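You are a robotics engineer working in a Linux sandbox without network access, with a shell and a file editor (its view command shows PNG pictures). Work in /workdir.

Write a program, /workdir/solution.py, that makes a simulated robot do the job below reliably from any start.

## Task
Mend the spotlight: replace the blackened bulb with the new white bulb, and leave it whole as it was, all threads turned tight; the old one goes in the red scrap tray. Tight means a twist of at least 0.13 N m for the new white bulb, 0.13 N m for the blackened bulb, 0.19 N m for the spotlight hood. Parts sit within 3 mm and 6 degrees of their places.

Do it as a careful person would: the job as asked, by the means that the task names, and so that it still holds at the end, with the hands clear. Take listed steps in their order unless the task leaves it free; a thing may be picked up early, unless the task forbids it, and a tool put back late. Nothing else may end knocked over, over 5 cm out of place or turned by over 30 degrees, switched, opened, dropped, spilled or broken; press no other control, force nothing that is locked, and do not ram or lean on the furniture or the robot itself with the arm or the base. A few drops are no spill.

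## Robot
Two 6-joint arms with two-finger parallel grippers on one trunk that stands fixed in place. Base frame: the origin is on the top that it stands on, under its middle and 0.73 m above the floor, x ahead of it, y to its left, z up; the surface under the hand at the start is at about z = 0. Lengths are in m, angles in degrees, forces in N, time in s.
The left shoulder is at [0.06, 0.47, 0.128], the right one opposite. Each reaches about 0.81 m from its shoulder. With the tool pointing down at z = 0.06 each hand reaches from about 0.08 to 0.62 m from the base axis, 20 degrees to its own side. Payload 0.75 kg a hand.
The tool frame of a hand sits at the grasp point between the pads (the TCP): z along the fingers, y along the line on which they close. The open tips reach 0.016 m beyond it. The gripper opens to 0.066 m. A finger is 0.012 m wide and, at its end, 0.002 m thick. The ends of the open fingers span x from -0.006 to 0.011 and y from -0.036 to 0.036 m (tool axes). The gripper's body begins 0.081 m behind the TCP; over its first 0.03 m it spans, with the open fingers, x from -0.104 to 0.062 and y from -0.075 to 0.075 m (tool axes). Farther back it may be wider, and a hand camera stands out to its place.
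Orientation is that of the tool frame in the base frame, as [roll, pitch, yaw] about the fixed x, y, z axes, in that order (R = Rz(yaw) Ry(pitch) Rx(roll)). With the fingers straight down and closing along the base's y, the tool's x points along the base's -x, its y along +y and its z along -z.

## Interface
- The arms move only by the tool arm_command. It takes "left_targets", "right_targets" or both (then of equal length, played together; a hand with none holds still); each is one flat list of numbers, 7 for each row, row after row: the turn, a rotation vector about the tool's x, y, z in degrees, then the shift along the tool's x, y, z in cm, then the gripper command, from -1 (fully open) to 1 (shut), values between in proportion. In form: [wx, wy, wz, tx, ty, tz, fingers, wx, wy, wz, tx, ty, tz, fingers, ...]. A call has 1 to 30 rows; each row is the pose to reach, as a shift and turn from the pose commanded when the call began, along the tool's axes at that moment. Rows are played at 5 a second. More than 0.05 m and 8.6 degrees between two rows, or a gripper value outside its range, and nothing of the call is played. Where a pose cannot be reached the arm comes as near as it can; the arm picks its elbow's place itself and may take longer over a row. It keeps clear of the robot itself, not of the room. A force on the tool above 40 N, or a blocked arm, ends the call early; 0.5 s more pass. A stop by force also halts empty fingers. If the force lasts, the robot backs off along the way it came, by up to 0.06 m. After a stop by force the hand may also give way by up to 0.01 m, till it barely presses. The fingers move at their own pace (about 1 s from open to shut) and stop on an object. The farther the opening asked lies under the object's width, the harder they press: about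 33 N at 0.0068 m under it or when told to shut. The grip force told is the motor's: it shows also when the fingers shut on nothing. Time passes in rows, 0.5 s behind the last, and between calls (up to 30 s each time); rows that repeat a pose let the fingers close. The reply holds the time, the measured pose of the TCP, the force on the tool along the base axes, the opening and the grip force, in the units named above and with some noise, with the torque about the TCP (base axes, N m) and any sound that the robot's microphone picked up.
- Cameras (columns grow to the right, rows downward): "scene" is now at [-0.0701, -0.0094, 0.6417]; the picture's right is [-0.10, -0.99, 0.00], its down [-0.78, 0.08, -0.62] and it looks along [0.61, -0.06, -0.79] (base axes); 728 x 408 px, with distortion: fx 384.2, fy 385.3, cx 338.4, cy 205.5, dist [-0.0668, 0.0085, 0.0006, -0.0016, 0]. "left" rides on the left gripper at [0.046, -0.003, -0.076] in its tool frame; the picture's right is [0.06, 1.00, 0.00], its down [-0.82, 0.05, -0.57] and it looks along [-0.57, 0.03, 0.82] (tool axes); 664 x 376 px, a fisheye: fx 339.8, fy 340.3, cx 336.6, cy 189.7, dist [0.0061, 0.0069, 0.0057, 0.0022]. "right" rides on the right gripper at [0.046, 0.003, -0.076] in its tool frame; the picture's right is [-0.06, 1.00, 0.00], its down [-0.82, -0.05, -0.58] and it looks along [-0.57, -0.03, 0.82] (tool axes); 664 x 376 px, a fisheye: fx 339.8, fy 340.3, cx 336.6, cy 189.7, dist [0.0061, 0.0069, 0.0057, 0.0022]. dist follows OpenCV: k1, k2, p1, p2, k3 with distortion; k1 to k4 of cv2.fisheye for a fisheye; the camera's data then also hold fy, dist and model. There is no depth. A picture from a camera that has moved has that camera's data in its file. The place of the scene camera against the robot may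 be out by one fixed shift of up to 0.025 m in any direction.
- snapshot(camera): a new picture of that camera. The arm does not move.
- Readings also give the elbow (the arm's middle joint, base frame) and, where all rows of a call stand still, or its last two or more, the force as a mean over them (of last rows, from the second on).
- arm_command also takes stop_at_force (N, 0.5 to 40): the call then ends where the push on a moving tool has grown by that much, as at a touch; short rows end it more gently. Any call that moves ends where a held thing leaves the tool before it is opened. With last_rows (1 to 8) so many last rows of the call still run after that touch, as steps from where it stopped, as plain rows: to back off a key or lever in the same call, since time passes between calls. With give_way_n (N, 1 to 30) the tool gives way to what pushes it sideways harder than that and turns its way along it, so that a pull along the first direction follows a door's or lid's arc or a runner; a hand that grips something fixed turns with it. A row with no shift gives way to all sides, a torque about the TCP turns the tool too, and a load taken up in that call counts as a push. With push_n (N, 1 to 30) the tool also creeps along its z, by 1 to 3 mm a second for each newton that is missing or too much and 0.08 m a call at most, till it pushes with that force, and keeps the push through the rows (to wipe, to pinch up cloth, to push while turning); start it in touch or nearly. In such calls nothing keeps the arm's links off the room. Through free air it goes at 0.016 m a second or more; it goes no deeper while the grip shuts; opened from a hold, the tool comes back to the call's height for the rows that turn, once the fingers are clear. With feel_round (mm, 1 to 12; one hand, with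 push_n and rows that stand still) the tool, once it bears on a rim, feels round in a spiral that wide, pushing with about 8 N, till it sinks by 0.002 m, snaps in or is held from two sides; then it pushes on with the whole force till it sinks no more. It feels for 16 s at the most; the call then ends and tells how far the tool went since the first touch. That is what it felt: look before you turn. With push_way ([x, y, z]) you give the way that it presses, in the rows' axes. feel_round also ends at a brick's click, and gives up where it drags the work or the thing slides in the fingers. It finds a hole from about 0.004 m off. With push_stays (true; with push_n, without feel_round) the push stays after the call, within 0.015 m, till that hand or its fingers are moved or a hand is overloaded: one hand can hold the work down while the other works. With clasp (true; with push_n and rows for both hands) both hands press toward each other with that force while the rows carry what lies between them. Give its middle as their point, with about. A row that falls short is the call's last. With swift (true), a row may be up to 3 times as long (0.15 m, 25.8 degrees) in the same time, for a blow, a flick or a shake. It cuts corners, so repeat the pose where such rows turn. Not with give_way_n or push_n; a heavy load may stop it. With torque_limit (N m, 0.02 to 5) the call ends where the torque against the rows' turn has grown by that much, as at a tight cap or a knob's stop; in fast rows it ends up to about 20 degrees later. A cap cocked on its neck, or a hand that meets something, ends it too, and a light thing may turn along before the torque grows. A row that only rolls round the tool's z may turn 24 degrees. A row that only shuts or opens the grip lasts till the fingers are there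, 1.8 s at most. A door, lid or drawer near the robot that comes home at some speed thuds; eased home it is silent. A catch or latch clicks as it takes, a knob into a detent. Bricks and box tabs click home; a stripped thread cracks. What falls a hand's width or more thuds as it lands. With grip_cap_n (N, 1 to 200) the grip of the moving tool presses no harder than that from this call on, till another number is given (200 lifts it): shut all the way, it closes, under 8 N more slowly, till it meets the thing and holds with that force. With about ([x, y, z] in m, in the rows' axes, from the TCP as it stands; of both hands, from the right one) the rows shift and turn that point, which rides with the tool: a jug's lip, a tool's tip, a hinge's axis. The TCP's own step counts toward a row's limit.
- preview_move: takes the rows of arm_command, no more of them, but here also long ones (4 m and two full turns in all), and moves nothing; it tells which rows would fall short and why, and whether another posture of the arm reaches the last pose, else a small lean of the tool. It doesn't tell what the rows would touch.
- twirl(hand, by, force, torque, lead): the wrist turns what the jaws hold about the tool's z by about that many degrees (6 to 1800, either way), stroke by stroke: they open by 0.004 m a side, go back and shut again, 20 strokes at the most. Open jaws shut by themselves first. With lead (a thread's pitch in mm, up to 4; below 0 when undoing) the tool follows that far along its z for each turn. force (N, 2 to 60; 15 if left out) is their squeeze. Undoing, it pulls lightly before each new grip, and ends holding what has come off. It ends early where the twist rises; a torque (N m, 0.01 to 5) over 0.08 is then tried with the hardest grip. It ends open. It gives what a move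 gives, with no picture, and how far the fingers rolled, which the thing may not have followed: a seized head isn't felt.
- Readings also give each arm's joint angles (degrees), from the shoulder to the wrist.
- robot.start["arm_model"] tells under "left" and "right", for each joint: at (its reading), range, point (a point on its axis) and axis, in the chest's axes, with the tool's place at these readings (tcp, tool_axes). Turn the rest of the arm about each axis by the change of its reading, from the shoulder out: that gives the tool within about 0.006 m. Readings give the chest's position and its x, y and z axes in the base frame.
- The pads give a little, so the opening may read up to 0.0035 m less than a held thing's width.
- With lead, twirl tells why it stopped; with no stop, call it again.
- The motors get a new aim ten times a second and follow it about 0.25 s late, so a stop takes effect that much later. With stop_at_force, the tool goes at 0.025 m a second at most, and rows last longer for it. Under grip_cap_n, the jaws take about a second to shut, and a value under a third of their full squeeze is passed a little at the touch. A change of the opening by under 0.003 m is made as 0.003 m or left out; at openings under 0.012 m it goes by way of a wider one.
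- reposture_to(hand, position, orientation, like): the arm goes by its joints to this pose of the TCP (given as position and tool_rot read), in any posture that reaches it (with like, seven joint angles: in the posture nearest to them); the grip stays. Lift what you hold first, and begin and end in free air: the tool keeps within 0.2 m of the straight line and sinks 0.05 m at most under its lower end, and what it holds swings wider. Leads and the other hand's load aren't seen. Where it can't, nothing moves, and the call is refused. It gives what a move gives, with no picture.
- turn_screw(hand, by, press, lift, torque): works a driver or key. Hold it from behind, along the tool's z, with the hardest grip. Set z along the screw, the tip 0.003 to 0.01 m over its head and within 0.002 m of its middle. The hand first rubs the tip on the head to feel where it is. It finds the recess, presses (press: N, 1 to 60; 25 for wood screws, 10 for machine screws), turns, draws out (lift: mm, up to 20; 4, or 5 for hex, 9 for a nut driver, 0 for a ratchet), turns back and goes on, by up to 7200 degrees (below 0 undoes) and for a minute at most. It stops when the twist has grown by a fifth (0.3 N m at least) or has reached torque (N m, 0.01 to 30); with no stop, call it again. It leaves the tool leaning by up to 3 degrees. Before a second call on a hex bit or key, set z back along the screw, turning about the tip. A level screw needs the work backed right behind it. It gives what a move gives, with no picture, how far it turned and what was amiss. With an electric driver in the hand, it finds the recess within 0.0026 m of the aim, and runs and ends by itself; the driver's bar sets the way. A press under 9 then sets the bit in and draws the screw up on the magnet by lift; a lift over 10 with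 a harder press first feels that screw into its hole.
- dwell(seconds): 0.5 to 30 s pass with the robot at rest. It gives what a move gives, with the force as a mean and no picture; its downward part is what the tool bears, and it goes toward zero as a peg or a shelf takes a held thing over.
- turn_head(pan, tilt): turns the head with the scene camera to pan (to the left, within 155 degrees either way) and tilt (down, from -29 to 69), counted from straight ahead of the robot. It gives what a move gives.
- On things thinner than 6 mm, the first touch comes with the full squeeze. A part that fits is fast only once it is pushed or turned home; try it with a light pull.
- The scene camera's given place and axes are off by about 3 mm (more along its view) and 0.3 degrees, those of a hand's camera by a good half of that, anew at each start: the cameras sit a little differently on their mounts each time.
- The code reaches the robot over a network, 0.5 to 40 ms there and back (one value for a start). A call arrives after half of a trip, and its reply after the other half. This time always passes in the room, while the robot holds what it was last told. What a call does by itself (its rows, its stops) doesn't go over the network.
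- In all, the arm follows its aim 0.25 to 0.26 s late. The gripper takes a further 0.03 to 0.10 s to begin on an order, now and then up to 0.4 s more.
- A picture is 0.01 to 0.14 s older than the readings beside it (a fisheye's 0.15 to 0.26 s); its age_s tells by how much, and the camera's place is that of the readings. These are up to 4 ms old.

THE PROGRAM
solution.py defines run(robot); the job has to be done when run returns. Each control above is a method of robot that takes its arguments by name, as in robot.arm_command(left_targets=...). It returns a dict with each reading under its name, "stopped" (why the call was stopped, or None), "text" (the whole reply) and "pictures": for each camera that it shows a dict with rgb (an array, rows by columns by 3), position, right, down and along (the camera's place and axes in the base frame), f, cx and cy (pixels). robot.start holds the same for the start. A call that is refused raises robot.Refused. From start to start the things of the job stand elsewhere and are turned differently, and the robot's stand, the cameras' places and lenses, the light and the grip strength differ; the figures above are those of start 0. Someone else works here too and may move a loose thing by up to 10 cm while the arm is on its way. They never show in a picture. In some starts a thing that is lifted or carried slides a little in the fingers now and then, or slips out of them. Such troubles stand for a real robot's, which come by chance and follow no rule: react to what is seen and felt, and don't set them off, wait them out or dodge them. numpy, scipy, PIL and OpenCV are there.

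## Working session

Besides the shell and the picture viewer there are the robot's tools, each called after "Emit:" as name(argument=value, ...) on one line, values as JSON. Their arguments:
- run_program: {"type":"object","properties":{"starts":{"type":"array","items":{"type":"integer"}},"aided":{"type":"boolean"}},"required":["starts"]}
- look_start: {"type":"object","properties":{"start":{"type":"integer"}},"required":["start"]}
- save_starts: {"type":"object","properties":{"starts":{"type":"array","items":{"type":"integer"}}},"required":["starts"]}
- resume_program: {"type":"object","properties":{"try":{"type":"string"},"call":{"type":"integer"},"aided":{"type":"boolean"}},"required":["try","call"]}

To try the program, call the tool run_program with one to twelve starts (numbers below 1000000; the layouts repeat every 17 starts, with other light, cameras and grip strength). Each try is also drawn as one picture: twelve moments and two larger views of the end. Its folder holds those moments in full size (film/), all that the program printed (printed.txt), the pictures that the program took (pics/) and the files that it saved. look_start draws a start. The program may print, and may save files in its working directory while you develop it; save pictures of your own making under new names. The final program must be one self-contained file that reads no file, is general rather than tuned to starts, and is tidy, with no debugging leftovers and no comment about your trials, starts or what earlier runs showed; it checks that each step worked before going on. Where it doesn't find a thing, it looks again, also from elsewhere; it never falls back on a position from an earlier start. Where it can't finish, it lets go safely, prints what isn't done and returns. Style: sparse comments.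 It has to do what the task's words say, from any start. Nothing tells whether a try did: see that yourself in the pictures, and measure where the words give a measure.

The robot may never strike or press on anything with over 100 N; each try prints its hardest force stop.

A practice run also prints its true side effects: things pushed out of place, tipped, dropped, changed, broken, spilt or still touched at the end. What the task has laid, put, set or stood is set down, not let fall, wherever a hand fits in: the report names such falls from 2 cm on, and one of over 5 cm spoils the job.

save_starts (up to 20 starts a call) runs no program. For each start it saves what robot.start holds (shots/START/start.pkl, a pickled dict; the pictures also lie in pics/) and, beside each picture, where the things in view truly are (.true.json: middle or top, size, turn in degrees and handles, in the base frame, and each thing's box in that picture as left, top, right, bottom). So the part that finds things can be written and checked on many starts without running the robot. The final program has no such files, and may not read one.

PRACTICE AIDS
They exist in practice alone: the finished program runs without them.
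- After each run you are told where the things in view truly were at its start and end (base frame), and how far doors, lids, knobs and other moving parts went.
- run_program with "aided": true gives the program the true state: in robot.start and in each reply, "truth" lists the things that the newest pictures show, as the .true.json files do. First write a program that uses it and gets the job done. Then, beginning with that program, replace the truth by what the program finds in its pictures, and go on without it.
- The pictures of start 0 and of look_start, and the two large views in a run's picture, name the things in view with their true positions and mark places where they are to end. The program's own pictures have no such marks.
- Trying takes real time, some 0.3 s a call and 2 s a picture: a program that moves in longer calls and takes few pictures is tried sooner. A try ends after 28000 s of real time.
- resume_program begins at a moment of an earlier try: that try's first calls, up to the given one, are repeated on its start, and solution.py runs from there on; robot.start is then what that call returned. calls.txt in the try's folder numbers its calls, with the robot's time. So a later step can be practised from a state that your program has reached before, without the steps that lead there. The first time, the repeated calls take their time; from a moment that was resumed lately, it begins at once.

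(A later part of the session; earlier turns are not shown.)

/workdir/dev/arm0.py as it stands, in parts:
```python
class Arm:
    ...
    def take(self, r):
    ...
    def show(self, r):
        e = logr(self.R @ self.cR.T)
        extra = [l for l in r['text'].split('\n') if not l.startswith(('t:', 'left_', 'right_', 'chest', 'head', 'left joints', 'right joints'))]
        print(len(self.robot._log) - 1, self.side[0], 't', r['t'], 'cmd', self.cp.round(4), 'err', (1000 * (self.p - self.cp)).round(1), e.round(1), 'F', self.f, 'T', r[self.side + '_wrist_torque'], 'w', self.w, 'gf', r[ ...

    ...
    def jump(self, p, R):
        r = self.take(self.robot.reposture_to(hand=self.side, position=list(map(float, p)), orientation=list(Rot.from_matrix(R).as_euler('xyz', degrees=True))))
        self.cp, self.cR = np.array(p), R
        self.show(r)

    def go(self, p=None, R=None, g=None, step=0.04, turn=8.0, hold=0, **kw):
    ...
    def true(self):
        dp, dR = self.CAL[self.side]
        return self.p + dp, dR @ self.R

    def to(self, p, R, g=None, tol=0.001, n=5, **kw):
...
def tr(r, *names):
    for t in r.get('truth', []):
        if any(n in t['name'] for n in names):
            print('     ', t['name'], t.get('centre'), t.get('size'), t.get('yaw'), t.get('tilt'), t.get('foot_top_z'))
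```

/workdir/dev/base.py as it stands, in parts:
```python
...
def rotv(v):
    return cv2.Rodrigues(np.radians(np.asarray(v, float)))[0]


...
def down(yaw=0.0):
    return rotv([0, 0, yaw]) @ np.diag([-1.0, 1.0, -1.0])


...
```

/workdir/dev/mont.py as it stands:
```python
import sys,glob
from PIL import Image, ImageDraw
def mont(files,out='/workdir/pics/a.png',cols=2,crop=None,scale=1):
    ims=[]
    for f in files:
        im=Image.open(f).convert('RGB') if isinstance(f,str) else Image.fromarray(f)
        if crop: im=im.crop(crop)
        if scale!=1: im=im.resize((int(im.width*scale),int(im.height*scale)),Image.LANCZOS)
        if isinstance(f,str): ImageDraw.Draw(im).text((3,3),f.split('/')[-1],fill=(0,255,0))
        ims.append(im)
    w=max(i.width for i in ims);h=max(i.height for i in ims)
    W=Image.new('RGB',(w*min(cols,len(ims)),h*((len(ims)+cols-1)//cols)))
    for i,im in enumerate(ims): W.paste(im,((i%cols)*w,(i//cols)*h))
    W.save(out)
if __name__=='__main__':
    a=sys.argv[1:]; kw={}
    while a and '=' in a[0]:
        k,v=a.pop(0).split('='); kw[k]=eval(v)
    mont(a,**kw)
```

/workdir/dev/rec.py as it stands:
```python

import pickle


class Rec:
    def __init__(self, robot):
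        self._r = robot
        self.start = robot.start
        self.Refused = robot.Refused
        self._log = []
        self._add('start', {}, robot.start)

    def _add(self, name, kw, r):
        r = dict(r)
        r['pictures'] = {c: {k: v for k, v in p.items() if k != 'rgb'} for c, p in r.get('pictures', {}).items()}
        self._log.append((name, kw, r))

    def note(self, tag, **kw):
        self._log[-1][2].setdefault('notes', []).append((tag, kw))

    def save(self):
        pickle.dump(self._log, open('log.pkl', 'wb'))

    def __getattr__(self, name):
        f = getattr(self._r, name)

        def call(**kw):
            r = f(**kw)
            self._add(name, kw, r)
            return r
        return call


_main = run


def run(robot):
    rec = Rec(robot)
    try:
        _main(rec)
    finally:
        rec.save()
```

Emit:
resume_program(try="007_start0", call=76, aided=true)

```text
start 0: the program ran to its end; ended at 271 s after 54 calls; force stops 0; side effects: spot collar is still touched; picture: runs/008_start0/film.png
truly, at the start (base frame, m): swivel spotlight middle [0.333, -0.043, 0.034], turned -86.0 degrees; frosted lens middle [0.288, -0.046, 0.099], turned -86.0 degrees; new white bulb middle [0.183, -0.178, 0.019], turned -165.0 degrees; spotlight hood middle [0.288, -0.046, 0.086], turned -86.0 degrees; dud tray top [0.21, 0.185, 0.004], turned -92.0 degrees; bulb board middle [0.242, -0.212, 0.015], turned -88.0 degrees; red scrap tray middle [0.21, 0.185, 0.015], turned -92.0 degrees; leaflet middle [0.56, 0.01, 0.133], turned -91.0 degrees
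truly, at the end (base frame, m): swivel spotlight middle [0.333, -0.043, 0.034], turned -86.0 degrees; reflector collar middle [0.288, -0.047, 0.102], turned -117.0 degrees; frosted lens middle [0.289, -0.047, 0.118], turned -117.0 degrees; new white bulb middle [0.183, -0.178, 0.019], turned -165.0 degrees; spotlight hood middle [0.364, -0.247, 0.026], turned -79.0 degrees; blackened bulb middle [0.288, -0.046, 0.058], turned -86.0 degrees; dud tray top [0.21, 0.185, 0.004], turned -92.0 degrees; red scrap tray middle [0.21, 0.185, 0.015], turned -92.0 degrees; bulb board middle [0.242, -0.212, 0.015], turned -88.0 degrees; leaflet middle [0.56, 0.01, 0.133], turned -91.0 degrees
6  0.4  0.3] F [ 0.  -0.9 -1.7] T [-0.01, -0.01, 0.02] w 0.0561 gf 0.1
39 r t 260.2 cmd [ 0.2865 -0.0462  0.0945] err [-0.4  0.2 -0.8] [-0.4  0.2  0.4] F [-0.3 -1.6 -0.5] T [0.12, -0.01, 0.0] w 0.0474 gf 19.2
q6 2.9 40 r t 262.3 cmd [ 0.2865 -0.0462  0.0955] err [-0.6  0.3  0.1] [-0.4  0.3 -0.3] F [-0.1  0.1 -0.4] T [-0.04, 0.05, 0.03] w 0.0474 gf 19.2
q6 -147.3 41 r t 264.4 cmd [ 0.2865 -0.0463  0.0965] err [-0.8 -0.  -0.4] [-0.6  0.4 -0.1] F [-0.1  1.4 -1.2] T [-0.06, 0.05, -0.03] w 0.0474 gf 19.3
      blackened bulb [0.288, -0.046, 0.058] [0.039, 0.039, 0.064] -86.0 0 [0.026, 0.09]
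44 r t 265.1 cmd [ 0.2865 -0.0463  0.0995] err [-0.7  0.2 -3. ] [-0.6  0.4  0. ] F [-0.1  0.4 -2.4] T [0.1, -0.02, -0.04] w 0.0474 gf 19.1
      blackened bulb [0.288, -0.046, 0.058] [0.039, 0.039, 0.064] -86.0 0 [0.026, 0.09]
45 r t 265.8 cmd [ 0.2865 -0.0463  0.1025] err [-0.9 -0.3 -4. ] [-0.7  0.4  0. ] F [ 0.1 -0.9 -2.6] T [0.07, -0.04, -0.05] w 0.0474 gf 18.5
      blackened bulb [0.288, -0.046, 0.058] [0.039, 0.039, 0.064] -86.0 0 [0.026, 0.09]
46 r t 266.6 cmd [ 0.2865 -0.0463  0.1055] err [-0.8 -0.3 -4.8] [-0.9  0.5  0. ] F [ 0.6  0.1 -1.7] T [0.08, -0.03, -0.02] w 0.0474 gf 18.7
      blackened bulb [0.288, -0.046, 0.058] [0.039, 0.039, 0.064] -86.0 0 [0.026, 0.09]
47 r t 267.2 cmd [ 0.2865 -0.0463  0.1085] err [-0.7  0.5 -4.8] [-0.9  0.6  0. ] F [-0.3  0.4 -3.2] T [0.09, 0.0, -0.01] w 0.0474 gf 19.0
      blackened bulb [0.288, -0.046, 0.058] [0.039, 0.039, 0.064] -86.0 0 [0.026, 0.09]
48 r t 268.0 cmd [ 0.2865 -0.0463  0.1115] err [-0.7 -0.  -6.9] [-1.1  0.6  0.1] F [-0.2  0.1 -2.8] T [0.11, -0.04, -0.03] w 0.0474 gf 19.0
      blackened bulb [0.288, -0.046, 0.058] [0.039, 0.039, 0.064] -86.0 0 [0.026, 0.09]
49 r t 268.7 cmd [ 0.2865 -0.0463  0.1145] err [-0.9  0.1 -7.2] [-1.1  0.7  0.1] F [ 1.   0.4 -2.5] T [0.08, -0.03, -0.01] w 0.0474 gf 19.3
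      blackened bulb [0.288, -0.046, 0.058] [0.039, 0.039, 0.064] -86.0 0 [0.026, 0.09]
50 r t 269.4 cmd [ 0.2865 -0.0463  0.1175] err [-0.7  0.1 -7.7] [-1.2  0.8  0.1] F [ 0.3  0.3 -2. ] T [0.06, -0.02, -0.03] w 0.0474 gf 18.9
      blackened bulb [0.288, -0.046, 0.058] [0.039, 0.039, 0.064] -86.0 0 [0.026, 0.09]
51 r t 270.1 cmd [ 0.2865 -0.0463  0.1205] err [-1.  -0.1 -9.1] [-1.2  0.7  0.1] F [ 0.5  0.5 -2.4] T [0.08, -0.04, 0.0] w 0.0474 gf 18.7
      blackened bulb [0.288, -0.046, 0.058] [0.039, 0.039, 0.064] -86.0 0 [0.026, 0.09]
      blackened bulb [0.288, -0.046, 0.058] [0.039, 0.039, 0.064] -86.0 0 [0.026, 0.09]
```

```bash
cd /workdir; cat runs/008_start0/printed.txt | sed 's/cmd \[[^]]*\] //; s/blackened bulb//; s/\[0.039, 0.039, 0.064\]//' | awk '/^      /{printf "%s", $0; next}{printf "\n%s", $0}' | tr -s ' ' | cut -c1-230 | head -32
```

```text
to 4 true [ 0.2861 -0.0461 0.0864] [-0.2 0.4 0. ] | 5 r t 219.6 err [-0.9 -0.4 4.9] [0. 0.1 0.4] F [-1.6 -3. -0.1] T [-0.01, 0.01, -0.01] w 0.0657 gf 0.1
6 r t 221.1 err [-0.2 0.1 5.7] [ 0.1 -0.1 0.3] F [-0.9 -2.5 -0.3] T [0.02, 0.0, -0.04] w 0.0474 gf 19.0
q6 1.3 9 r t 221.9 err [-0.2 0. 5.9] [ 0.1 -0. -0. ] F [-1.8 -3.1 -0.3] T [0.12, 0.01, 0.01] w 0.0474 gf 18.6
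q6 -0.4 10 r t 222.6 err [-0.2 -0.1 6.2] [-0. -0. -0.2] F [-0.7 -2.8 0.5] T [0.06, -0.02, -0.02] w 0.0474 gf 18.9
q6 -3.0 11 r t 223.3 err [1.1 0.3 6.1] [ 0.2 -0.1 0.3] F [ 0.3 -1.2 0.6] T [-0.12, 0.02, 0.0] w 0.0474 gf 19.6
q6 -4.6 12 r t 224.0 err [1.1 0.2 6. ] [ 0.1 -0.1 -0.1] F [-1.1 -3.3 0.9] T [0.06, 0.01, -0.06] w 0.0474 gf 19.0
q6 -8.5 13 r t 224.7 err [1.1 0.1 6. ] [ 0.1 -0.1 -0.2] F [-1.2 -3.4 0. ] T [0.02, -0.03, -0.02] w 0.0474 gf 19.1
q6 -16.9 14 r t 225.4 err [1.2 0.3 5.9] [ 0.2 -0.1 0.1] F [-0.5 -2.1 0.6] T [-0.11, 0.01, 0.03] w 0.0474 gf 19.1
q6 -36.6 15 r t 226.1 err [1.8 0.1 6. ] [ 0.2 -0.1 -0.2] F [ 0.7 -0.7 0.1] T [-0.08, 0.04, -0.01] w 0.0474 gf 18.6
q6 -146.7 16 r t 227.8 err [2.1 0.9 5.9] [ 0.4 -0.2 -0.1] F [-0.2 0.6 0.8] T [-0.1, 0.06, -0.03] w 0.0474 gf 19.0
17 r t 228.7 err [1.4 1. 5.6] [ 0.4 -0.1 0.3] F [-1.1 -0.1 0.4] T [-0.06, 0.05, -0.01] w 0.0564 gf 0.0
q6 152.9 18 r t 232.4 err [1.3 0.6 5.6] [ 0.2 -0.1 0.4] F [ 0.3 0.1 -0.2] T [-0.05, 0.04, -0.01] w 0.0564 gf 0.0
to 4 true [ 0.2883 -0.0446 0.0893] [ 0.2 -0.1 0.1] | 23 r t 236.0 err [-0.7 1.4 -4.7] [-0.9 0.4 0.6] F [ 1.7 4.4 -0.3] T [-0.11, 0.06, -0.02] w 0.0564 gf 0.1
24 r t 237.1 err [-0.9 1.1 -4.2] [-0.9 0.4 0.5] F [ 0.9 2.7 -0.4] T [-0.03, 0.01, -0.01] w 0.048 gf 19.1
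q6 3.2 25 r t 239.2 err [-0.6 0.7 -4.7] [-0.9 0.5 0. ] F [ 1.8 3.8 -0.1] T [-0.04, 0.03, -0.04] w 0.048 gf 19.6
q6 -147.0 26 r t 241.3 err [-0.3 -0. -5. ] [-0.9 0.6 0.2] F [0.8 4.4 0.9] T [-0.04, 0.02, 0.0] w 0.048 gf 19.1
27 r t 242.2 err [-0.1 -0. -4.8] [-0.9 0.5 0.3] F [ 2.3 3.3 -0.5] T [0.01, 0.04, 0.02] w 0.0561 gf 0.0
q6 152.6 28 r t 245.7 err [ 0.3 1. -2.4] [-0.6 0.4 0.5] F [ 2.4 1.8 -0.4] T [-0.01, 0.0, 0.03] w 0.0561 gf 0.0
to 3 true [ 0.2888 -0.046 0.0918] [ 0.2 -0.1 0. ] | 31 r t 247.8 err [ 2.6 0.3 -3.1] [-0.6 0.3 0.1] F [ 3.4 4.4 -0.7] T [-0.05, 0.01, 0.0] w 0.0561 gf 0.0
32 r t 248.9 err [ 2. 0.5 -3.3] [-0.5 0.4 0.1] F [3.6 4. 0.7] T [-0.05, 0.09, -0.03] w 0.048 gf 19.0
q6 2.8 33 r t 251.2 err [ 1.5 0.1 -3.9] [-0.5 0.5 0. ] F [ 1.8 3.9 -0.3] T [0.01, 0.01, -0.04] w 0.048 gf 19.6
q6 -147.0 34 r t 253.2 err [ 2.1 0.3 -3.4] [-0.6 0.3 -0.2] F [ 1.2 3.9 -0.2] T [0.09, -0.05, -0.01] w 0.048 gf 19.1
35 r t 254.2 err [ 1.4 0.6 -3.2] [-0.5 0.4 0.3] F [1.1 2.8 0.1] T [-0.02, -0.06, -0.01] w 0.0561 gf 0.0
q6 152.2 36 r t 257.7 err [ 0.2 0.3 -2.7] [-0.6 0.4 0.8] F [ 0.4 0.1 -1.6] T [0.06, -0.07, 0.03] w 0.0561 gf 0.0
to 2 true [ 0.2874 -0.0464 0.0945] [ 0. -0. -0.3] | 38 r t 259.1 err [-1.9 -0.2 -1.8] [-0.6 0.4 0.3] F [ 0. -0.9 -1.7] T [-0.01, -0.01, 0.02] w 0.0561 gf 0.1
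39 r t 260.2 err [-0.4 0.2 -0.8] [-0.4 0.2 0.4] F [-0.3 -1.6 -0.5] T [0.12, -0.01, 0.0] w 0.0474 gf 19.2
q6 2.9 40 r t 262.3 err [-0.6 0.3 0.1] [-0.4 0.3 -0.3] F [-0.1 0.1 -0.4] T [-0.04, 0.05, 0.03] w 0.0474 gf 19.2
q6 -147.3 41 r t 264.4 err [-0.8 -0. -0.4] [-0.6 0.4 -0.1] F [-0.1 1.4 -1.2] T [-0.06, 0.05, -0.03] w 0.0474 gf 19.3 [0.288, -0.046, 0.058] -86.0 0 [0.026, 0.09]
44 r t 265.1 err [-0.7 0.2 -3. ] [-0.6 0.4 0. ] F [-0.1 0.4 -2.4] T [0.1, -0.02, -0.04] w 0.0474 gf 19.1 [0.288, -0.046, 0.058] -86.0 0 [0.026, 0.09]
45 r t 265.8 err [-0.9 -0.3 -4. ] [-0.7 0.4 0. ] F [ 0.1 -0.9 -2.6] T [0.07, -0.04, -0.05] w 0.0474 gf 18.5 [0.288, -0.046, 0.058] -86.0 0 [0.026, 0.09]
46 r t 266.6 err [-0.8 -0.3 -4.8] [-0.9 0.5 0. ] F [ 0.6 0.1 -1.7] T [0.08, -0.03, -0.02] w 0.0474 gf 18.7 [0.288, -0.046, 0.058] -86.0 0 [0.026, 0.09]
```

```bash
cd /workdir; sed -n '26,30p;66,68p;74,78p' runs/007_start0/calls.txt; tail -3 runs/007_start0/calls.txt
```

```text
26 136.9 s snapshot
27 185.7 s twirl
28 186.4 s arm_command
29 187.1 s arm_command
30 187.8 s arm_command
66 215.5 s arm_command
67 216.3 s arm_command
68 216.4 s snapshot
74 220.2 s snapshot
75 221.1 s arm_command
76 221.8 s arm_command
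77 222.9 s arm_command
78 223.9 s arm_command
101 241.6 s snapshot
102 241.6 s snapshot
103 242.6 s dwell
```

Emit:
resume_program(try="007_start0", call=103, aided=true)

```text
start 0: the program ran to its end; ended at 288 s after 46 calls; force stops 0; side effects: blown bulb is still touched; picture: runs/009_start0/film.png
truly, at the start (base frame, m): swivel spotlight middle [0.333, -0.043, 0.034], turned -86.0 degrees; frosted lens middle [0.288, -0.046, 0.099], turned -86.0 degrees; new white bulb middle [0.183, -0.178, 0.019], turned -165.0 degrees; spotlight hood middle [0.288, -0.046, 0.086], turned -86.0 degrees; dud tray top [0.21, 0.185, 0.004], turned -92.0 degrees; bulb board middle [0.242, -0.212, 0.015], turned -88.0 degrees; red scrap tray middle [0.21, 0.185, 0.015], turned -92.0 degrees; leaflet middle [0.56, 0.01, 0.133], turned -91.0 degrees
truly, at the end (base frame, m): swivel spotlight middle [0.333, -0.043, 0.034], turned -86.0 degrees; reflector collar middle [0.302, -0.331, 0.014], turned -85.0 degrees; frosted lens middle [0.302, -0.331, 0.031], turned -85.0 degrees; new white bulb middle [0.183, -0.178, 0.019], turned -165.0 degrees; spotlight hood middle [0.364, -0.247, 0.026], turned -79.0 degrees; blackened bulb middle [0.288, -0.046, 0.066], turned -118.0 degrees; dud tray top [0.21, 0.185, 0.004], turned -92.0 degrees; red scrap tray middle [0.21, 0.185, 0.015], turned -92.0 degrees; bulb board middle [0.242, -0.212, 0.015], turned -88.0 degrees; leaflet middle [0.56, 0.01, 0.133], turned -91.0 degrees
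, 0.02, 0.05] w 0.0564 gf 0.1
      blackened bulb [0.288, -0.046, 0.062] [0.039, 0.039, 0.064] 3.0 0 [0.03, 0.094]
to 3 true [ 0.2881 -0.0453  0.0925] [ 0.2 -0.1 -0.1] | 30 r t 268.9 cmd [ 0.2807 -0.0471  0.0924] err [ 4.6  1.8 -1.7] [ 0.6 -0.3 -0.4] F [ 0.8  2.2 -0.7] T [0.06, -0.04, 0.01] w 0.0564 gf 0.1
31 r t 270.4 cmd [ 0.2807 -0.0471  0.0924] err [ 4.8  1.6 -1.6] [ 0.6 -0.3 -0.4] F [2.9 4.5 0.7] T [-0.05, 0.02, -0.01] w 0.0378 gf 19.9
q6 2.4 32 r t 272.5 cmd [ 0.2807 -0.0472  0.0934] err [ 4.9  1.9 -1.4] [ 0.7 -0.4 -1.1] F [ 3.1  4.2 -4.8] T [0.19, 0.04, -0.02] w 0.0378 gf 19.1
      blackened bulb [0.288, -0.046, 0.063] [0.039, 0.039, 0.064] 152.0 0 [0.031, 0.095]
q6 -147.6 33 r t 274.6 cmd [ 0.2807 -0.0472  0.0944] err [ 4.7  1.8 -1.3] [ 0.6 -0.3 -1.1] F [ 1.9  2.4 -3.9] T [0.26, 0.07, -0.02] w 0.0378 gf 19.5
      blackened bulb [0.288, -0.046, 0.064] [0.039, 0.039, 0.064] -58.0 0 [0.032, 0.096]
34 r t 275.5 cmd [ 0.2807 -0.0472  0.0944] err [ 2.9 -0.  -1.1] [ 0.1 -0.  -0.3] F [-0.6 -0.2 -1.4] T [0.07, -0.02, -0.04] w 0.0558 gf 0.0
q6 151.4 35 r t 279.0 cmd [ 0.2807 -0.0472  0.0944] err [ 2.4  1.  -0.6] [ 0.3 -0.1  0.1] F [ 1.   1.  -0.8] T [-0.04, -0.03, -0.01] w 0.0558 gf 0.1
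      blackened bulb [0.288, -0.046, 0.064] [0.039, 0.039, 0.064] -58.0 0 [0.032, 0.096]
to 2 true [ 0.2878 -0.0461  0.0957] [ 0.3 -0.1 -0.3] | 37 r t 280.4 cmd [ 0.2847 -0.0468  0.0911] err [0.3 0.7 2.8] [ 0.6 -0.2 -0.3] F [-1.6 -1.8 -0.3] T [-0.1, 0.03, 0.0] w 0.0558 gf 0.0
38 r t 281.9 cmd [ 0.2847 -0.0468  0.0911] err [0.7 0.6 3. ] [ 0.6 -0.2  0. ] F [-1.7 -3.3  0.5] T [-0.05, 0.09, -0.01] w 0.0375 gf 19.2
q6 1.7 39 r t 284.0 cmd [ 0.2847 -0.0468  0.0921] err [1.3 2.1 2.9] [ 0.7 -0.3 -0.6] F [-0.7 -0.9 -0.5] T [0.09, -0.06, -0.02] w 0.0375 gf 19.7
      blackened bulb [0.288, -0.046, 0.065] [0.039, 0.039, 0.064] 92.0 0 [0.033, 0.097]
q6 -148.2 40 r t 286.1 cmd [ 0.2848 -0.0468  0.0931] err [0.  1.  3.2] [ 0.4 -0.1 -0.5] F [-2.9 -4.4  2.7] T [0.14, -0.07, -0.02] w 0.0375 gf 19.6
      blackened bulb [0.288, -0.046, 0.066] [0.039, 0.039, 0.064] -118.0 0 [0.034, 0.098]
      blackened bulb [0.288, -0.046, 0.066] [0.039, 0.039, 0.064] -118.0 0 [0.034, 0.098]
43 r t 286.9 cmd [ 0.2848 -0.0468  0.0961] err [-0.1  1.   0.2] [ 0.4 -0.1 -0.1] F [-1.8 -3.4 -6.7] T [0.24, -0.05, -0.04] w 0.0375 gf 19.3
      blackened bulb [0.288, -0.046, 0.066] [0.039, 0.039, 0.064] -118.0 0 [0.034, 0.098]
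      blackened bulb [0.288, -0.046, 0.066] [0.039, 0.039, 0.064] -118.0 0 [0.034, 0.098]
```

```bash
cd /workdir; cat runs/009_start0/printed.txt | sed 's/cmd \[[^]]*\] //; s/blackened bulb//; s/\[0.039, 0.039, 0.064\]//' | awk '/^      /{printf "%s", $0; next}{printf "\n%s", $0}' | tr -s ' ' | cut -c1-230 | head -24;  tail -1 runs/009_start0/calls.txt
```

```text
to 4 true [ 0.2876 -0.0476 0.0864] [-0.5 0.1 0.1] | 5 r t 240.7 err [ 2.9 -0.5 4.6] [ 0.4 -0.4 -0.3] F [-0.9 -3.2 0.3] T [-0.06, 0.02, 0.03] w 0.0657 gf 0.0
6 r t 242.4 err [3.1 0.9 4.6] [ 0.7 -0.6 -0.3] F [-1.2 -3.2 -0.6] T [0.07, 0.0, -0.01] w 0.0372 gf 18.9 [0.288, -0.046, 0.058] -86.0 0 [0.026, 0.09]
q6 2.9 9 r t 243.1 err [3.1 0.9 4.6] [ 0.7 -0.6 -2.2] F [-2.2 -2.5 -0.1] T [0.21, 0.04, -0.23] w 0.0372 gf 19.1 [0.288, -0.046, 0.058] -86.0 0 [0.026, 0.09]
q6 0.7 10 r t 243.8 err [3.1 0.9 4.6] [ 0.6 -0.6 -2.1] F [-1.7 -2.4 -0.1] T [0.17, -0.04, -0.24] w 0.0372 gf 19.0 [0.288, -0.046, 0.058] -84.0 0 [0.026, 0.09]
q6 -1.3 11 r t 244.5 err [3.2 0.9 4.6] [ 0.7 -0.6 -2.1] F [1.1 0. 6.3] T [-0.21, 0.06, -0.25] w 0.0372 gf 18.8 [0.288, -0.046, 0.058] -82.0 0 [0.026, 0.09]
q6 -3.3 12 r t 245.2 err [3.2 0.9 4.6] [ 0.7 -0.6 -2.1] F [-1. -1.1 -0.8] T [0.11, -0.06, -0.25] w 0.0372 gf 19.1 [0.288, -0.046, 0.058] -80.0 0 [0.026, 0.09]
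q6 -7.5 13 r t 246.1 err [3.3 0.9 4.7] [ 0.7 -0.5 -1.9] F [-1.7 -0.3 1.9] T [-0.01, -0.14, -0.21] w 0.0372 gf 19.1 [0.288, -0.046, 0.058] -76.0 0 [0.026, 0.09]
q6 -16.3 14 r t 246.8 err [3.4 0.8 4.7] [ 0.8 -0.5 -1.2] F [-0.1 -0.4 3.4] T [-0.18, -0.28, -0.11] w 0.0372 gf 19.0 [0.288, -0.046, 0.058] -67.0 0 [0.026, 0.09]
q6 -36.5 15 r t 247.5 err [4. 1.2 5. ] [ 0.7 -0.6 -0.9] F [-0.1 -1.4 3.1] T [-0.11, -0.28, -0.04] w 0.0372 gf 19.1 [0.288, -0.046, 0.058] -47.0 0 [0.026, 0.09]
q6 -146.5 16 r t 249.2 err [4.2 2.2 5.9] [ 1. -0.8 -0.9] F [-0.5 1.1 4.1] T [-0.11, 0.03, 0.0] w 0.0372 gf 18.8 [0.288, -0.046, 0.059] 63.0 0 [0.027, 0.091]
17 r t 250.1 err [3.5 2.3 6. ] [ 1.1 -0.6 -0.5] F [-0.2 0.8 0.3] T [-0.03, -0.02, -0.01] w 0.0564 gf 0.1
q6 152.3 18 r t 253.6 err [3. 1.8 5.5] [ 0.9 -0.6 0.3] F [-1.6 -3.1 -0.5] T [0.05, -0.03, -0.01] w 0.0564 gf 0.1 [0.288, -0.046, 0.059] 63.0 0 [0.027, 0.091]
to 4 true [ 0.2876 -0.0463 0.0884] [-0.3 0.3 0.1] | 22 r t 256.4 err [ 0.4 1. -4.7] [-0.2 0.2 -0.2] F [-0.4 0.1 -2.1] T [0.11, 0.01, -0.06] w 0.0564 gf 0.1
23 r t 257.9 err [ 1.3 1. -4.2] [-0.2 0. -0.2] F [ 0. 1.1 -0.5] T [0.03, 0.02, -0.02] w 0.0375 gf 18.1
q6 2.5 24 r t 260.0 err [ 1.6 2.7 -4. ] [ 0.3 -0.2 -0.5] F [ 1.6 3.3 -1.6] T [0.03, -0.2, 0.0] w 0.0375 gf 18.3 [0.288, -0.046, 0.06] -147.0 0 [0.028, 0.092]
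q6 -147.5 25 r t 262.1 err [ 0. 1.7 -3.8] [-0.1 0. -0.4] F [0.8 1.1 0.9] T [-0.02, -0.04, -0.03] w 0.0375 gf 18.3 [0.288, -0.046, 0.062] 3.0 0 [0.029, 0.094]
26 r t 263.2 err [ 0.3 1.8 -3.6] [ 0.1 0. -0.3] F [1.8 3.5 0. ] T [0.0, 0.08, -0.02] w 0.0564 gf 0.0
q6 151.5 27 r t 266.7 err [ 1.9 1.1 -2.9] [ 0.1 -0.1 0.4] F [ 2.3 4.2 -0.7] T [-0.03, 0.02, 0.05] w 0.0564 gf 0.1 [0.288, -0.046, 0.062] 3.0 0 [0.03, 0.094]
to 3 true [ 0.2881 -0.0453 0.0925] [ 0.2 -0.1 -0.1] | 30 r t 268.9 err [ 4.6 1.8 -1.7] [ 0.6 -0.3 -0.4] F [ 0.8 2.2 -0.7] T [0.06, -0.04, 0.01] w 0.0564 gf 0.1
31 r t 270.4 err [ 4.8 1.6 -1.6] [ 0.6 -0.3 -0.4] F [2.9 4.5 0.7] T [-0.05, 0.02, -0.01] w 0.0378 gf 19.9
q6 2.4 32 r t 272.5 err [ 4.9 1.9 -1.4] [ 0.7 -0.4 -1.1] F [ 3.1 4.2 -4.8] T [0.19, 0.04, -0.02] w 0.0378 gf 19.1 [0.288, -0.046, 0.063] 152.0 0 [0.031, 0.095]
q6 -147.6 33 r t 274.6 err [ 4.7 1.8 -1.3] [ 0.6 -0.3 -1.1] F [ 1.9 2.4 -3.9] T [0.26, 0.07, -0.02] w 0.0378 gf 19.5 [0.288, -0.046, 0.064] -58.0 0 [0.032, 0.096]
34 r t 275.5 err [ 2.9 -0. -1.1] [ 0.1 -0. -0.3] F [-0.6 -0.2 -1.4] T [0.07, -0.02, -0.04] w 0.0558 gf 0.0
149 287.9 s dwell
```

```bash
cd /workdir
cat > dev/pp.sh <<'EOF'
cat /workdir/runs/$1*/printed.txt | sed 's/cmd \[[^]]*\] //; s/blackened bulb//; s/spotlight hood//; s/\[0.039, 0.039, 0.064\]//; s/\[0.058, 0.057, 0.051\]//' | awk '/^      /{printf "%s", $0; next}{printf "\n%s", $0}' | tr -s ' ' | cut -c1-${2:-260}
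EOF
cat > dev/e7.py <<'EOF'

def run(robot):
    R = Arm(robot, 'right'); L = Arm(robot, 'left'); R.g = 1
    h = np.array([.288, -.046, 0])
    def look():
        a = robot.snapshot(camera='right'); b = robot.snapshot(camera='left')
        seen = {t['name']: t for t in a['truth'] + b['truth']}
        tr({'truth': seen.values()}, 'black')
    def roll(a, dz=0, per=20, **kw):
        n = int(np.ceil(abs(a) / per))
        rows = []
        for i in range(1, n + 1):
            rows += [0, 0, a * i / n, 0, 0, 100 * dz * i / n, R.g]
        r = R.take(robot.arm_command(right_targets=rows, **kw))
        R.cp = R.cp + R.cR[:, 2] * dz; R.cR = R.cR @ rotv([0, 0, a])
        print('q6', R.q[5], end=' '); R.show(r); tr(r, 'black')
    R.go(g=-0.7); roll(300); R.to(h + [0, 0, .097], R.true()[1]); R.go(g=1)
    for i in range(8):
        R.go(R.cp + [0, 0, .002])
        if R.f[2] < -5: break
    for i in range(6):
        roll(-25, -0.001)
    look()
    for i in range(8):
        R.go(R.cp + [0, 0, .006]); tr(R.r, 'black')
        if R.f[2] < -10: return
    look()
    R.to(h + [0, 0, .15], down(60)); look()
    R.to(h + [-0.02, -0.035, .15], down(60)); look()
    robot.snapshot(camera='scene')
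    R.to(h + [0, -0.2, .15], down(60), n=1)
    L.go([0.29, 0.075, 0.15]); L.jump([0.29, 0.0, 0.12], down(-90))
    L.to(h + [0, 0.0, .1], rotv([-10, 0, 0]) @ down(-90)); robot.snapshot(camera='left')
    L.to(h + [0, -0.01, .09], down(-90)); robot.snapshot(camera='left')
    L.go([0.29, 0.075, 0.15])
    L.jump([0.29, 0.075, 0.09], rotv([0, 0, -90]) @ rotv([0, -50, 0]) @ down(0))
    R.to(h + [0, 0, .15], down(60)); look()
    robot.dwell(seconds=0.5)
EOF
cat dev/base.py dev/arm0.py dev/e7.py dev/rec.py > solution.py
```

```text
(no output)
```

Emit:
resume_program(try="009_start0", call=149, aided=true)

```text
start 0: the program ran to its end; ended at 337 s after 65 calls; force stops 0; side effects: blown bulb is still touched; picture: runs/010_start0/film.png
truly, at the start (base frame, m): swivel spotlight middle [0.333, -0.043, 0.034], turned -86.0 degrees; frosted lens middle [0.288, -0.046, 0.099], turned -86.0 degrees; new white bulb middle [0.183, -0.178, 0.019], turned -165.0 degrees; spotlight hood middle [0.288, -0.046, 0.086], turned -86.0 degrees; dud tray top [0.21, 0.185, 0.004], turned -92.0 degrees; bulb board middle [0.242, -0.212, 0.015], turned -88.0 degrees; red scrap tray middle [0.21, 0.185, 0.015], turned -92.0 degrees; leaflet middle [0.56, 0.01, 0.133], turned -91.0 degrees
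truly, at the end (base frame, m): swivel spotlight middle [0.332, -0.044, 0.034], turned -86.0 degrees; reflector collar middle [0.302, -0.331, 0.014], turned -85.0 degrees; frosted lens middle [0.302, -0.331, 0.031], turned -85.0 degrees; new white bulb middle [0.183, -0.178, 0.019], turned -165.0 degrees; spotlight hood middle [0.364, -0.247, 0.026], turned -79.0 degrees; blackened bulb middle [0.287, -0.049, 0.118], turned 28.0 degrees; dud tray top [0.21, 0.185, 0.004], turned -92.0 degrees; red scrap tray middle [0.21, 0.185, 0.015], turned -92.0 degrees; bulb board middle [0.242, -0.212, 0.015], turned -88.0 degrees; leaflet middle [0.56, 0.01, 0.133], turned -91.0 degrees
039, 0.064] 30.0 1 [0.072, 0.137]
25 r t 309.5 cmd [ 0.2827 -0.0463  0.1475] err [ 1.4 -0.7 -8.6] [-0.9  0.3 -0.2] F [ 0.3  1.4 -2.4] T [0.07, 0.02, 0.03] w 0.0375 gf 18.2
      blackened bulb [0.286, -0.051, 0.11] [0.039, 0.039, 0.064] 30.0 1 [0.078, 0.143]
26 r t 310.2 cmd [ 0.2827 -0.0463  0.1535] err [ 1.4 -0.5 -9.3] [-0.9  0.3 -0.2] F [-0.1  1.  -2.4] T [0.05, 0.01, -0.02] w 0.0375 gf 18.5
      blackened bulb [0.286, -0.05, 0.116] [0.039, 0.039, 0.064] 30.0 1 [0.083, 0.148]
      blackened bulb [0.286, -0.05, 0.116] [0.039, 0.039, 0.064] 30.0 1 [0.083, 0.148]
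to 3 true [ 0.2885 -0.0466  0.1509] [ 0.  -0.1 -0.2] | 31 r t 312.5 cmd [ 0.2851 -0.0478  0.153 ] err [ 0.6  1.2 -3.9] [-0.5  0.1 -0.1] F [2.  3.5 0. ] T [-0.08, 0.06, 0.01] w 0.0375 gf 18.7
      blackened bulb [0.287, -0.049, 0.12] [0.039, 0.039, 0.064] 27.0 1 [0.088, 0.153]
to 4 true [ 0.2674 -0.0813  0.1518] [ 0.  -0.1 -0.1] | 38 r t 316.2 cmd [ 0.2636 -0.0798  0.1503] err [ 1.  -1.5 -0.3] [-0.1 -0.3 -0.1] F [-1.  -0.9 -1.8] T [0.05, -0.05, 0.01] w 0.0375 gf 18.1
      blackened bulb [0.267, -0.084, 0.121] [0.039, 0.039, 0.064] 28.0 0 [0.089, 0.153]
to 0 true [ 0.2887 -0.2441  0.1508] [ 0.3  0.2 -0.1] | 42 r t 317.8 cmd [ 0.2842 -0.2445  0.1485] err [1.7 0.4 0.5] [ 0.2 -0.1 -0.2] F [ 2.2  1.9 -0.2] T [-0.09, 0.02, 0.01] w 0.0375 gf 18.5
43 l t 318.7 cmd [0.29  0.075 0.15 ] err [-1.7  1.6 -9.3] [0.7 0.9 0.5] F [ 0.  0. -2.] T [0.01, -0.03, 0.08] w 0.066 gf 0.1
44 l t 320.5 cmd [0.29 0.   0.12] err [-1.1  2.2 -7.6] [ 0.9  0.6 -0.1] F [-2.7  5.6 -1.3] T [-0.11, -0.01, -0.02] w 0.066 gf 0.0
to 4 true [ 0.287  -0.0461  0.0997] [ 0.2  0.1 -0.2] | 49 l t 324.6 cmd [ 0.2934 -0.0429  0.1112] err [ -1.1   2.8 -13. ] [ 1.4  0.4 -0.3] F [-1.4  2.5 -1.6] T [-0.07, -0.09, 0.01] w 0.066 gf 0.1
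to 4 true [ 0.2876 -0.0563  0.0888] [0.2 0.  0.2] | 54 l t 327.6 cmd [ 0.2918 -0.0529  0.0956] err [ 1.1  2.6 -8.3] [1.1 0.5 0.1] F [ 1.6 -2.2  1.1] T [0.07, 0.05, -0.04] w 0.066 gf 0.2
56 l t 328.9 cmd [0.29  0.075 0.15 ] err [  0.6   0.2 -14.6] [1.8 1.  0.3] F [ 2.3 -3.6  0.6] T [0.05, 0.07, 0.01] w 0.066 gf 0.1
57 l t 331.2 cmd [0.29  0.075 0.09 ] err [ -2.5   0.4 -11.8] [ 1.4  1.  -0.4] F [ 2.5 -2.1 -1.4] T [-0.02, 0.04, -0.1] w 0.066 gf 0.0
to 4 true [ 0.2882 -0.0456  0.1482] [-0.2  0.1  0. ] | 62 r t 335.8 cmd [ 0.2837 -0.0457  0.1426] err [1.7 0.1 3.8] [ 0.3 -0.5  0.1] F [0.8 1.8 0.7] T [-0.09, -0.01, 0.01] w 0.0375 gf 17.8
      blackened bulb [0.287, -0.048, 0.118] [0.039, 0.039, 0.064] 28.0 0 [0.086, 0.15]
```

```bash
cd /workdir; sh dev/pp.sh 010 | sed -n '8,22p';  tail -1 runs/010_start0/calls.txt;  python3 dev/mont.py 'crop=(170,0,500,300)' cols=4 $(ls runs/010_start0/pics/*.png | tail -n 11 | head -9 | grep -v scene)
```

```text
q6 126.3 11 r t 299.8 err [ 3.7 -1.5 -5.2] [-0.5 -0.1 -0.6] F [ 0. 0.5 -6.9] T [0.11, -0.17, -0.03] w 0.0375 gf 18.4 [0.288, -0.047, 0.066] -95.0 0 [0.034, 0.098]
q6 101.6 12 r t 300.7 err [ 3.5 -1.3 -2.9] [-0.5 -0. -0.8] F [ 0.6 -0.9 -1.9] T [0.08, -0.09, -0.03] w 0.0375 gf 18.1 [0.287, -0.047, 0.07] -70.0 0 [0.038, 0.102]
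q6 76.6 13 r t 301.6 err [ 4.4 -0.5 -3.6] [-0.3 -0.2 -0.8] F [ 1.8 2.7 -1.7] T [0.07, -0.06, -0.01] w 0.0375 gf 18.2 [0.287, -0.047, 0.07] -45.0 0 [0.038, 0.102]
q6 51.6 14 r t 302.5 err [ 4.5 -0. -4.2] [-0.2 -0.3 -0.8] F [ 2.8 4.4 -1.1] T [0.06, -0.09, 0.0] w 0.0375 gf 18.4 [0.287, -0.048, 0.071] -20.0 0 [0.039, 0.103]
q6 26.4 15 r t 303.6 err [ 3.5 0.2 -3.4] [-0.2 -0.1 -0.5] F [ 0.3 1. -1.2] T [0.09, -0.09, -0.02] w 0.0375 gf 18.2 [0.287, -0.048, 0.072] 5.0 0 [0.04, 0.104]
q6 1.5 16 r t 304.5 err [ 2.1 0.1 -3.3] [-0.5 0.1 -0.6] F [ 1. 2.1 -0.8] T [-0.01, 0.03, -0.01] w 0.0375 gf 18.2 [0.286, -0.049, 0.074] 30.0 0 [0.041, 0.106] [0.286, -0.049, 0.074] 30.0 0 [0.041, 0.106]
19 r t 305.3 err [ 1.8 -0.5 -7.9] [-0.7 0.2 -0.4] F [ 0.1 1.3 -1.1] T [0.1, -0.02, 0.01] w 0.0375 gf 18.1 [0.286, -0.05, 0.075] 30.0 1 [0.042, 0.107]
20 r t 306.0 err [ 1.5 -1.1 -9.1] [-1. 0.4 -0.4] F [ 0.7 1.5 -1.7] T [0.08, -0.01, 0.0] w 0.0375 gf 18.0 [0.285, -0.051, 0.08] 30.0 1 [0.048, 0.112]
21 r t 306.7 err [ 1.4 -1. -8.6] [-0.9 0.3 -0.3] F [ 0.7 1.3 -3.4] T [0.08, 0.0, 0.01] w 0.0375 gf 18.6 [0.286, -0.051, 0.086] 30.0 1 [0.054, 0.119]
22 r t 307.4 err [ 1.1 -1.4 -8.3] [-1. 0.4 -0.3] F [ 0.4 1.2 -2.5] T [0.11, 0.0, -0.05] w 0.0375 gf 18.8 [0.285, -0.051, 0.092] 30.0 1 [0.06, 0.125]
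23 r t 308.1 err [ 1.4 -0.6 -8.7] [-0.9 0.3 -0.3] F [ 1.6 1. -2.9] T [0.07, 0.0, 0.02] w 0.0375 gf 18.0 [0.286, -0.05, 0.098] 30.0 1 [0.066, 0.13]
24 r t 308.8 err [ 1.1 -1.2 -8.3] [-0.9 0.3 -0.2] F [ 0.6 0.3 -1.6] T [0.06, -0.02, -0.03] w 0.0375 gf 18.3 [0.285, -0.051, 0.104] 30.0 1 [0.072, 0.137]
25 r t 309.5 err [ 1.4 -0.7 -8.6] [-0.9 0.3 -0.2] F [ 0.3 1.4 -2.4] T [0.07, 0.02, 0.03] w 0.0375 gf 18.2 [0.286, -0.051, 0.11] 30.0 1 [0.078, 0.143]
26 r t 310.2 err [ 1.4 -0.5 -9.3] [-0.9 0.3 -0.2] F [-0.1 1. -2.4] T [0.05, 0.01, -0.02] w 0.0375 gf 18.5 [0.286, -0.05, 0.116] 30.0 1 [0.083, 0.148] [0.286, -0.05, 0.116] 30.0 1 [0.083, 0.148]
to 3 true [ 0.2885 -0.0466 0.1509] [ 0. -0.1 -0.2] | 31 r t 312.5 err [ 0.6 1.2 -3.9] [-0.5 0.1 -0.1] F [2. 3.5 0. ] T [-0.08, 0.06, 0.01] w 0.0375 gf 18.7 [0.287, -0.049, 0.12] 27.0 1 [0.088, 0.153]
214 336.8 s dwell
```

View /workdir/pics/a.png

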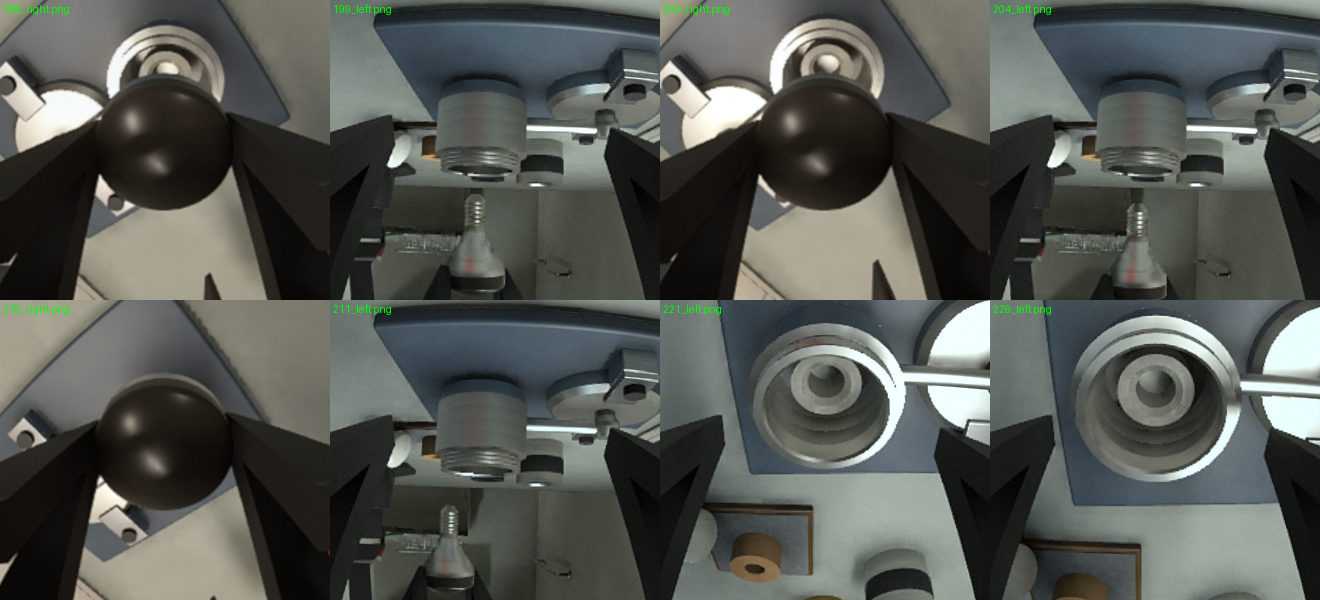

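```bash
cd /workdir; cat > dev/e8.py <<'EOF'

def run(robot):
    R = Arm(robot, 'right'); L = Arm(robot, 'left'); R.g = 1
    h = np.array([.2875, -.047, 0])
    def look():
        a = robot.snapshot(camera='right'); b = robot.snapshot(camera='left')
    def roll(a, dz=0, per=20, **kw):
        n = int(np.ceil(abs(a) / per))
        rows = []
        for i in range(1, n + 1):
            rows += [0, 0, a * i / n, 0, 0, 100 * dz * i / n, R.g]
        r = R.take(robot.arm_command(right_targets=rows, **kw))
        R.cp = R.cp + R.cR[:, 2] * dz; R.cR = R.cR @ rotv([0, 0, a])
        print('q6', R.q[5], end=' '); R.show(r); tr(r, 'black')
        if r['stopped']:
            R.cp, R.cR = R.p.copy(), R.R.copy()
        return r
    R.to(h + [0.001, 0.002, .115], down(60))
    for i in range(14):
        R.go(R.cp - [0, 0, .003]); tr(R.r, 'black')
        if R.f[2] > 5: break
    roll(-150)
    for i in range(3): roll(100, 0.0008)
    for k in range(4):
        R.go(g=-0.6); roll(-300); R.to(h + [0, 0, .094 - 0.002 * k], R.true()[1]); R.go(g=1, grip_cap_n=30)
        if roll(300, 0.0023, torque_limit=0.1)['stopped']: break
    look()
    R.take(robot.dwell(seconds=0.5)); R.show(R.r)
    for i in range(16):
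        roll(3 if i < 10 else 8)
    look()
    robot.dwell(seconds=0.5)
EOF
cat dev/base.py dev/arm0.py dev/e8.py dev/rec.py > solution.py
```

```text
(no output)
```

Emit:
resume_program(try="010_start0", call=214, aided=true)

```text
start 0: the program ran to its end; ended at 413 s after 64 calls; force stops 0; side effects: spot can is still touched; picture: runs/011_start0/film.png
truly, at the start (base frame, m): swivel spotlight middle [0.333, -0.043, 0.034], turned -86.0 degrees; frosted lens middle [0.288, -0.046, 0.099], turned -86.0 degrees; new white bulb middle [0.183, -0.178, 0.019], turned -165.0 degrees; spotlight hood middle [0.288, -0.046, 0.086], turned -86.0 degrees; dud tray top [0.21, 0.185, 0.004], turned -92.0 degrees; bulb board middle [0.242, -0.212, 0.015], turned -88.0 degrees; red scrap tray middle [0.21, 0.185, 0.015], turned -92.0 degrees; leaflet middle [0.56, 0.01, 0.133], turned -91.0 degrees
truly, at the end (base frame, m): swivel spotlight middle [0.342, -0.03, 0.034], turned -91.0 degrees; reflector collar middle [0.302, -0.331, 0.014], turned -85.0 degrees; frosted lens middle [0.302, -0.331, 0.031], turned -85.0 degrees; new white bulb middle [0.183, -0.178, 0.019], turned -165.0 degrees; spotlight hood middle [0.364, -0.247, 0.026], turned -79.0 degrees; blackened bulb middle [0.178, 0.068, 0.015], turned -44.0 degrees; dud tray top [0.21, 0.185, 0.004], turned -92.0 degrees; red scrap tray middle [0.21, 0.185, 0.015], turned -92.0 degrees; bulb board middle [0.242, -0.212, 0.015], turned -88.0 degrees; leaflet middle [0.56, 0.01, 0.133], turned -91.0 degrees
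.2829 -0.0477  0.083 ] err [5.3 0.1 1.9] [1.5 0.1 6.8] F [-0.3  0.1  0.4] T [-0.01, -0.05, 0.05] w 0.0 gf 25.6
      blackened bulb [0.178, 0.068, 0.015] [0.039, 0.039, 0.064] -44.0 73 [-0.017, 0.046]
q6 175.3 56 r t 408.0 cmd [ 0.2829 -0.0477  0.083 ] err [5.2 0.1 1.8] [ 1.9 -0.1 14.8] F [-1.2 -0.5  0.7] T [0.02, -0.04, 0.01] w 0.0 gf 25.8 right hand out of reach, approached as far as the arm can: row 1 (row 1: joint 6 at its end (1 is at the shoulder); short by 0.001 m and 8.0 degrees)
      blackened bulb [0.178, 0.068, 0.015] [0.039, 0.039, 0.064] -44.0 73 [-0.017, 0.046]
q6 175.3 57 r t 408.7 cmd [ 0.2829 -0.0477  0.083 ] err [ 6.1 -0.2  2.1] [ 2.5 -0.1 22.5] F [0.3 1.2 0.4] T [-0.05, -0.04, -0.02] w 0.0 gf 25.1 right hand out of reach, approached as far as the arm can: row 1 (row 1: joint 6 at its end (1 is at the shoulder); short by 0.001 m and 8.0 degrees)
      blackened bulb [0.178, 0.068, 0.015] [0.039, 0.039, 0.064] -44.0 73 [-0.017, 0.046]
q6 175.2 58 r t 409.4 cmd [ 0.2829 -0.0477  0.083 ] err [ 6.9 -0.6  2.1] [ 3.1 -0.1 30.2] F [0.5 1.  0.7] T [-0.04, -0.02, 0.05] w 0.0 gf 25.6 right hand out of reach, approached as far as the arm can: row 1 (row 1: joint 6 at its end (1 is at the shoulder); short by 0.001 m and 8.0 degrees)
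      blackened bulb [0.178, 0.068, 0.015] [0.039, 0.039, 0.064] -44.0 73 [-0.017, 0.046]
q6 175.2 59 r t 410.1 cmd [ 0.2829 -0.0477  0.083 ] err [ 7.2 -0.9  1.8] [ 3.8 -0.2 37.9] F [ 0.8  0.8 -0.6] T [-0.04, -0.04, 0.07] w 0.0 gf 25.8 right hand out of reach, approached as far as the arm can: row 1 (row 1: joint 6 at its end (1 is at the shoulder); short by 0.001 m and 8.0 degrees)
      blackened bulb [0.178, 0.068, 0.015] [0.039, 0.039, 0.064] -44.0 73 [-0.017, 0.046]
q6 175.2 60 r t 410.8 cmd [ 0.2829 -0.0477  0.083 ] err [ 7.3 -1.1  1.7] [ 4.5 -0.2 45.7] F [2.  2.7 4.2] T [-0.06, 0.02, 0.06] w 0.0 gf 25.7 right hand out of reach, approached as far as the arm can: row 1 (row 1: joint 6 at its end (1 is at the shoulder); short by 0.001 m and 8.0 degrees)
      blackened bulb [0.178, 0.068, 0.015] [0.039, 0.039, 0.064] -44.0 73 [-0.017, 0.046]
q6 175.2 61 r t 411.5 cmd [ 0.2829 -0.0477  0.083 ] err [ 7.3 -1.1  1.7] [ 5.  -0.5 53.7] F [0.9 2.9 3.2] T [-0.05, 0.04, 0.01] w 0.0 gf 25.7 right hand out of reach, approached as far as the arm can: row 1 (row 1: joint 6 at its end (1 is at the shoulder); short by 0.001 m and 8.0 degrees)
      blackened bulb [0.178, 0.068, 0.015] [0.039, 0.039, 0.064] -44.0 73 [-0.017, 0.046]
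```

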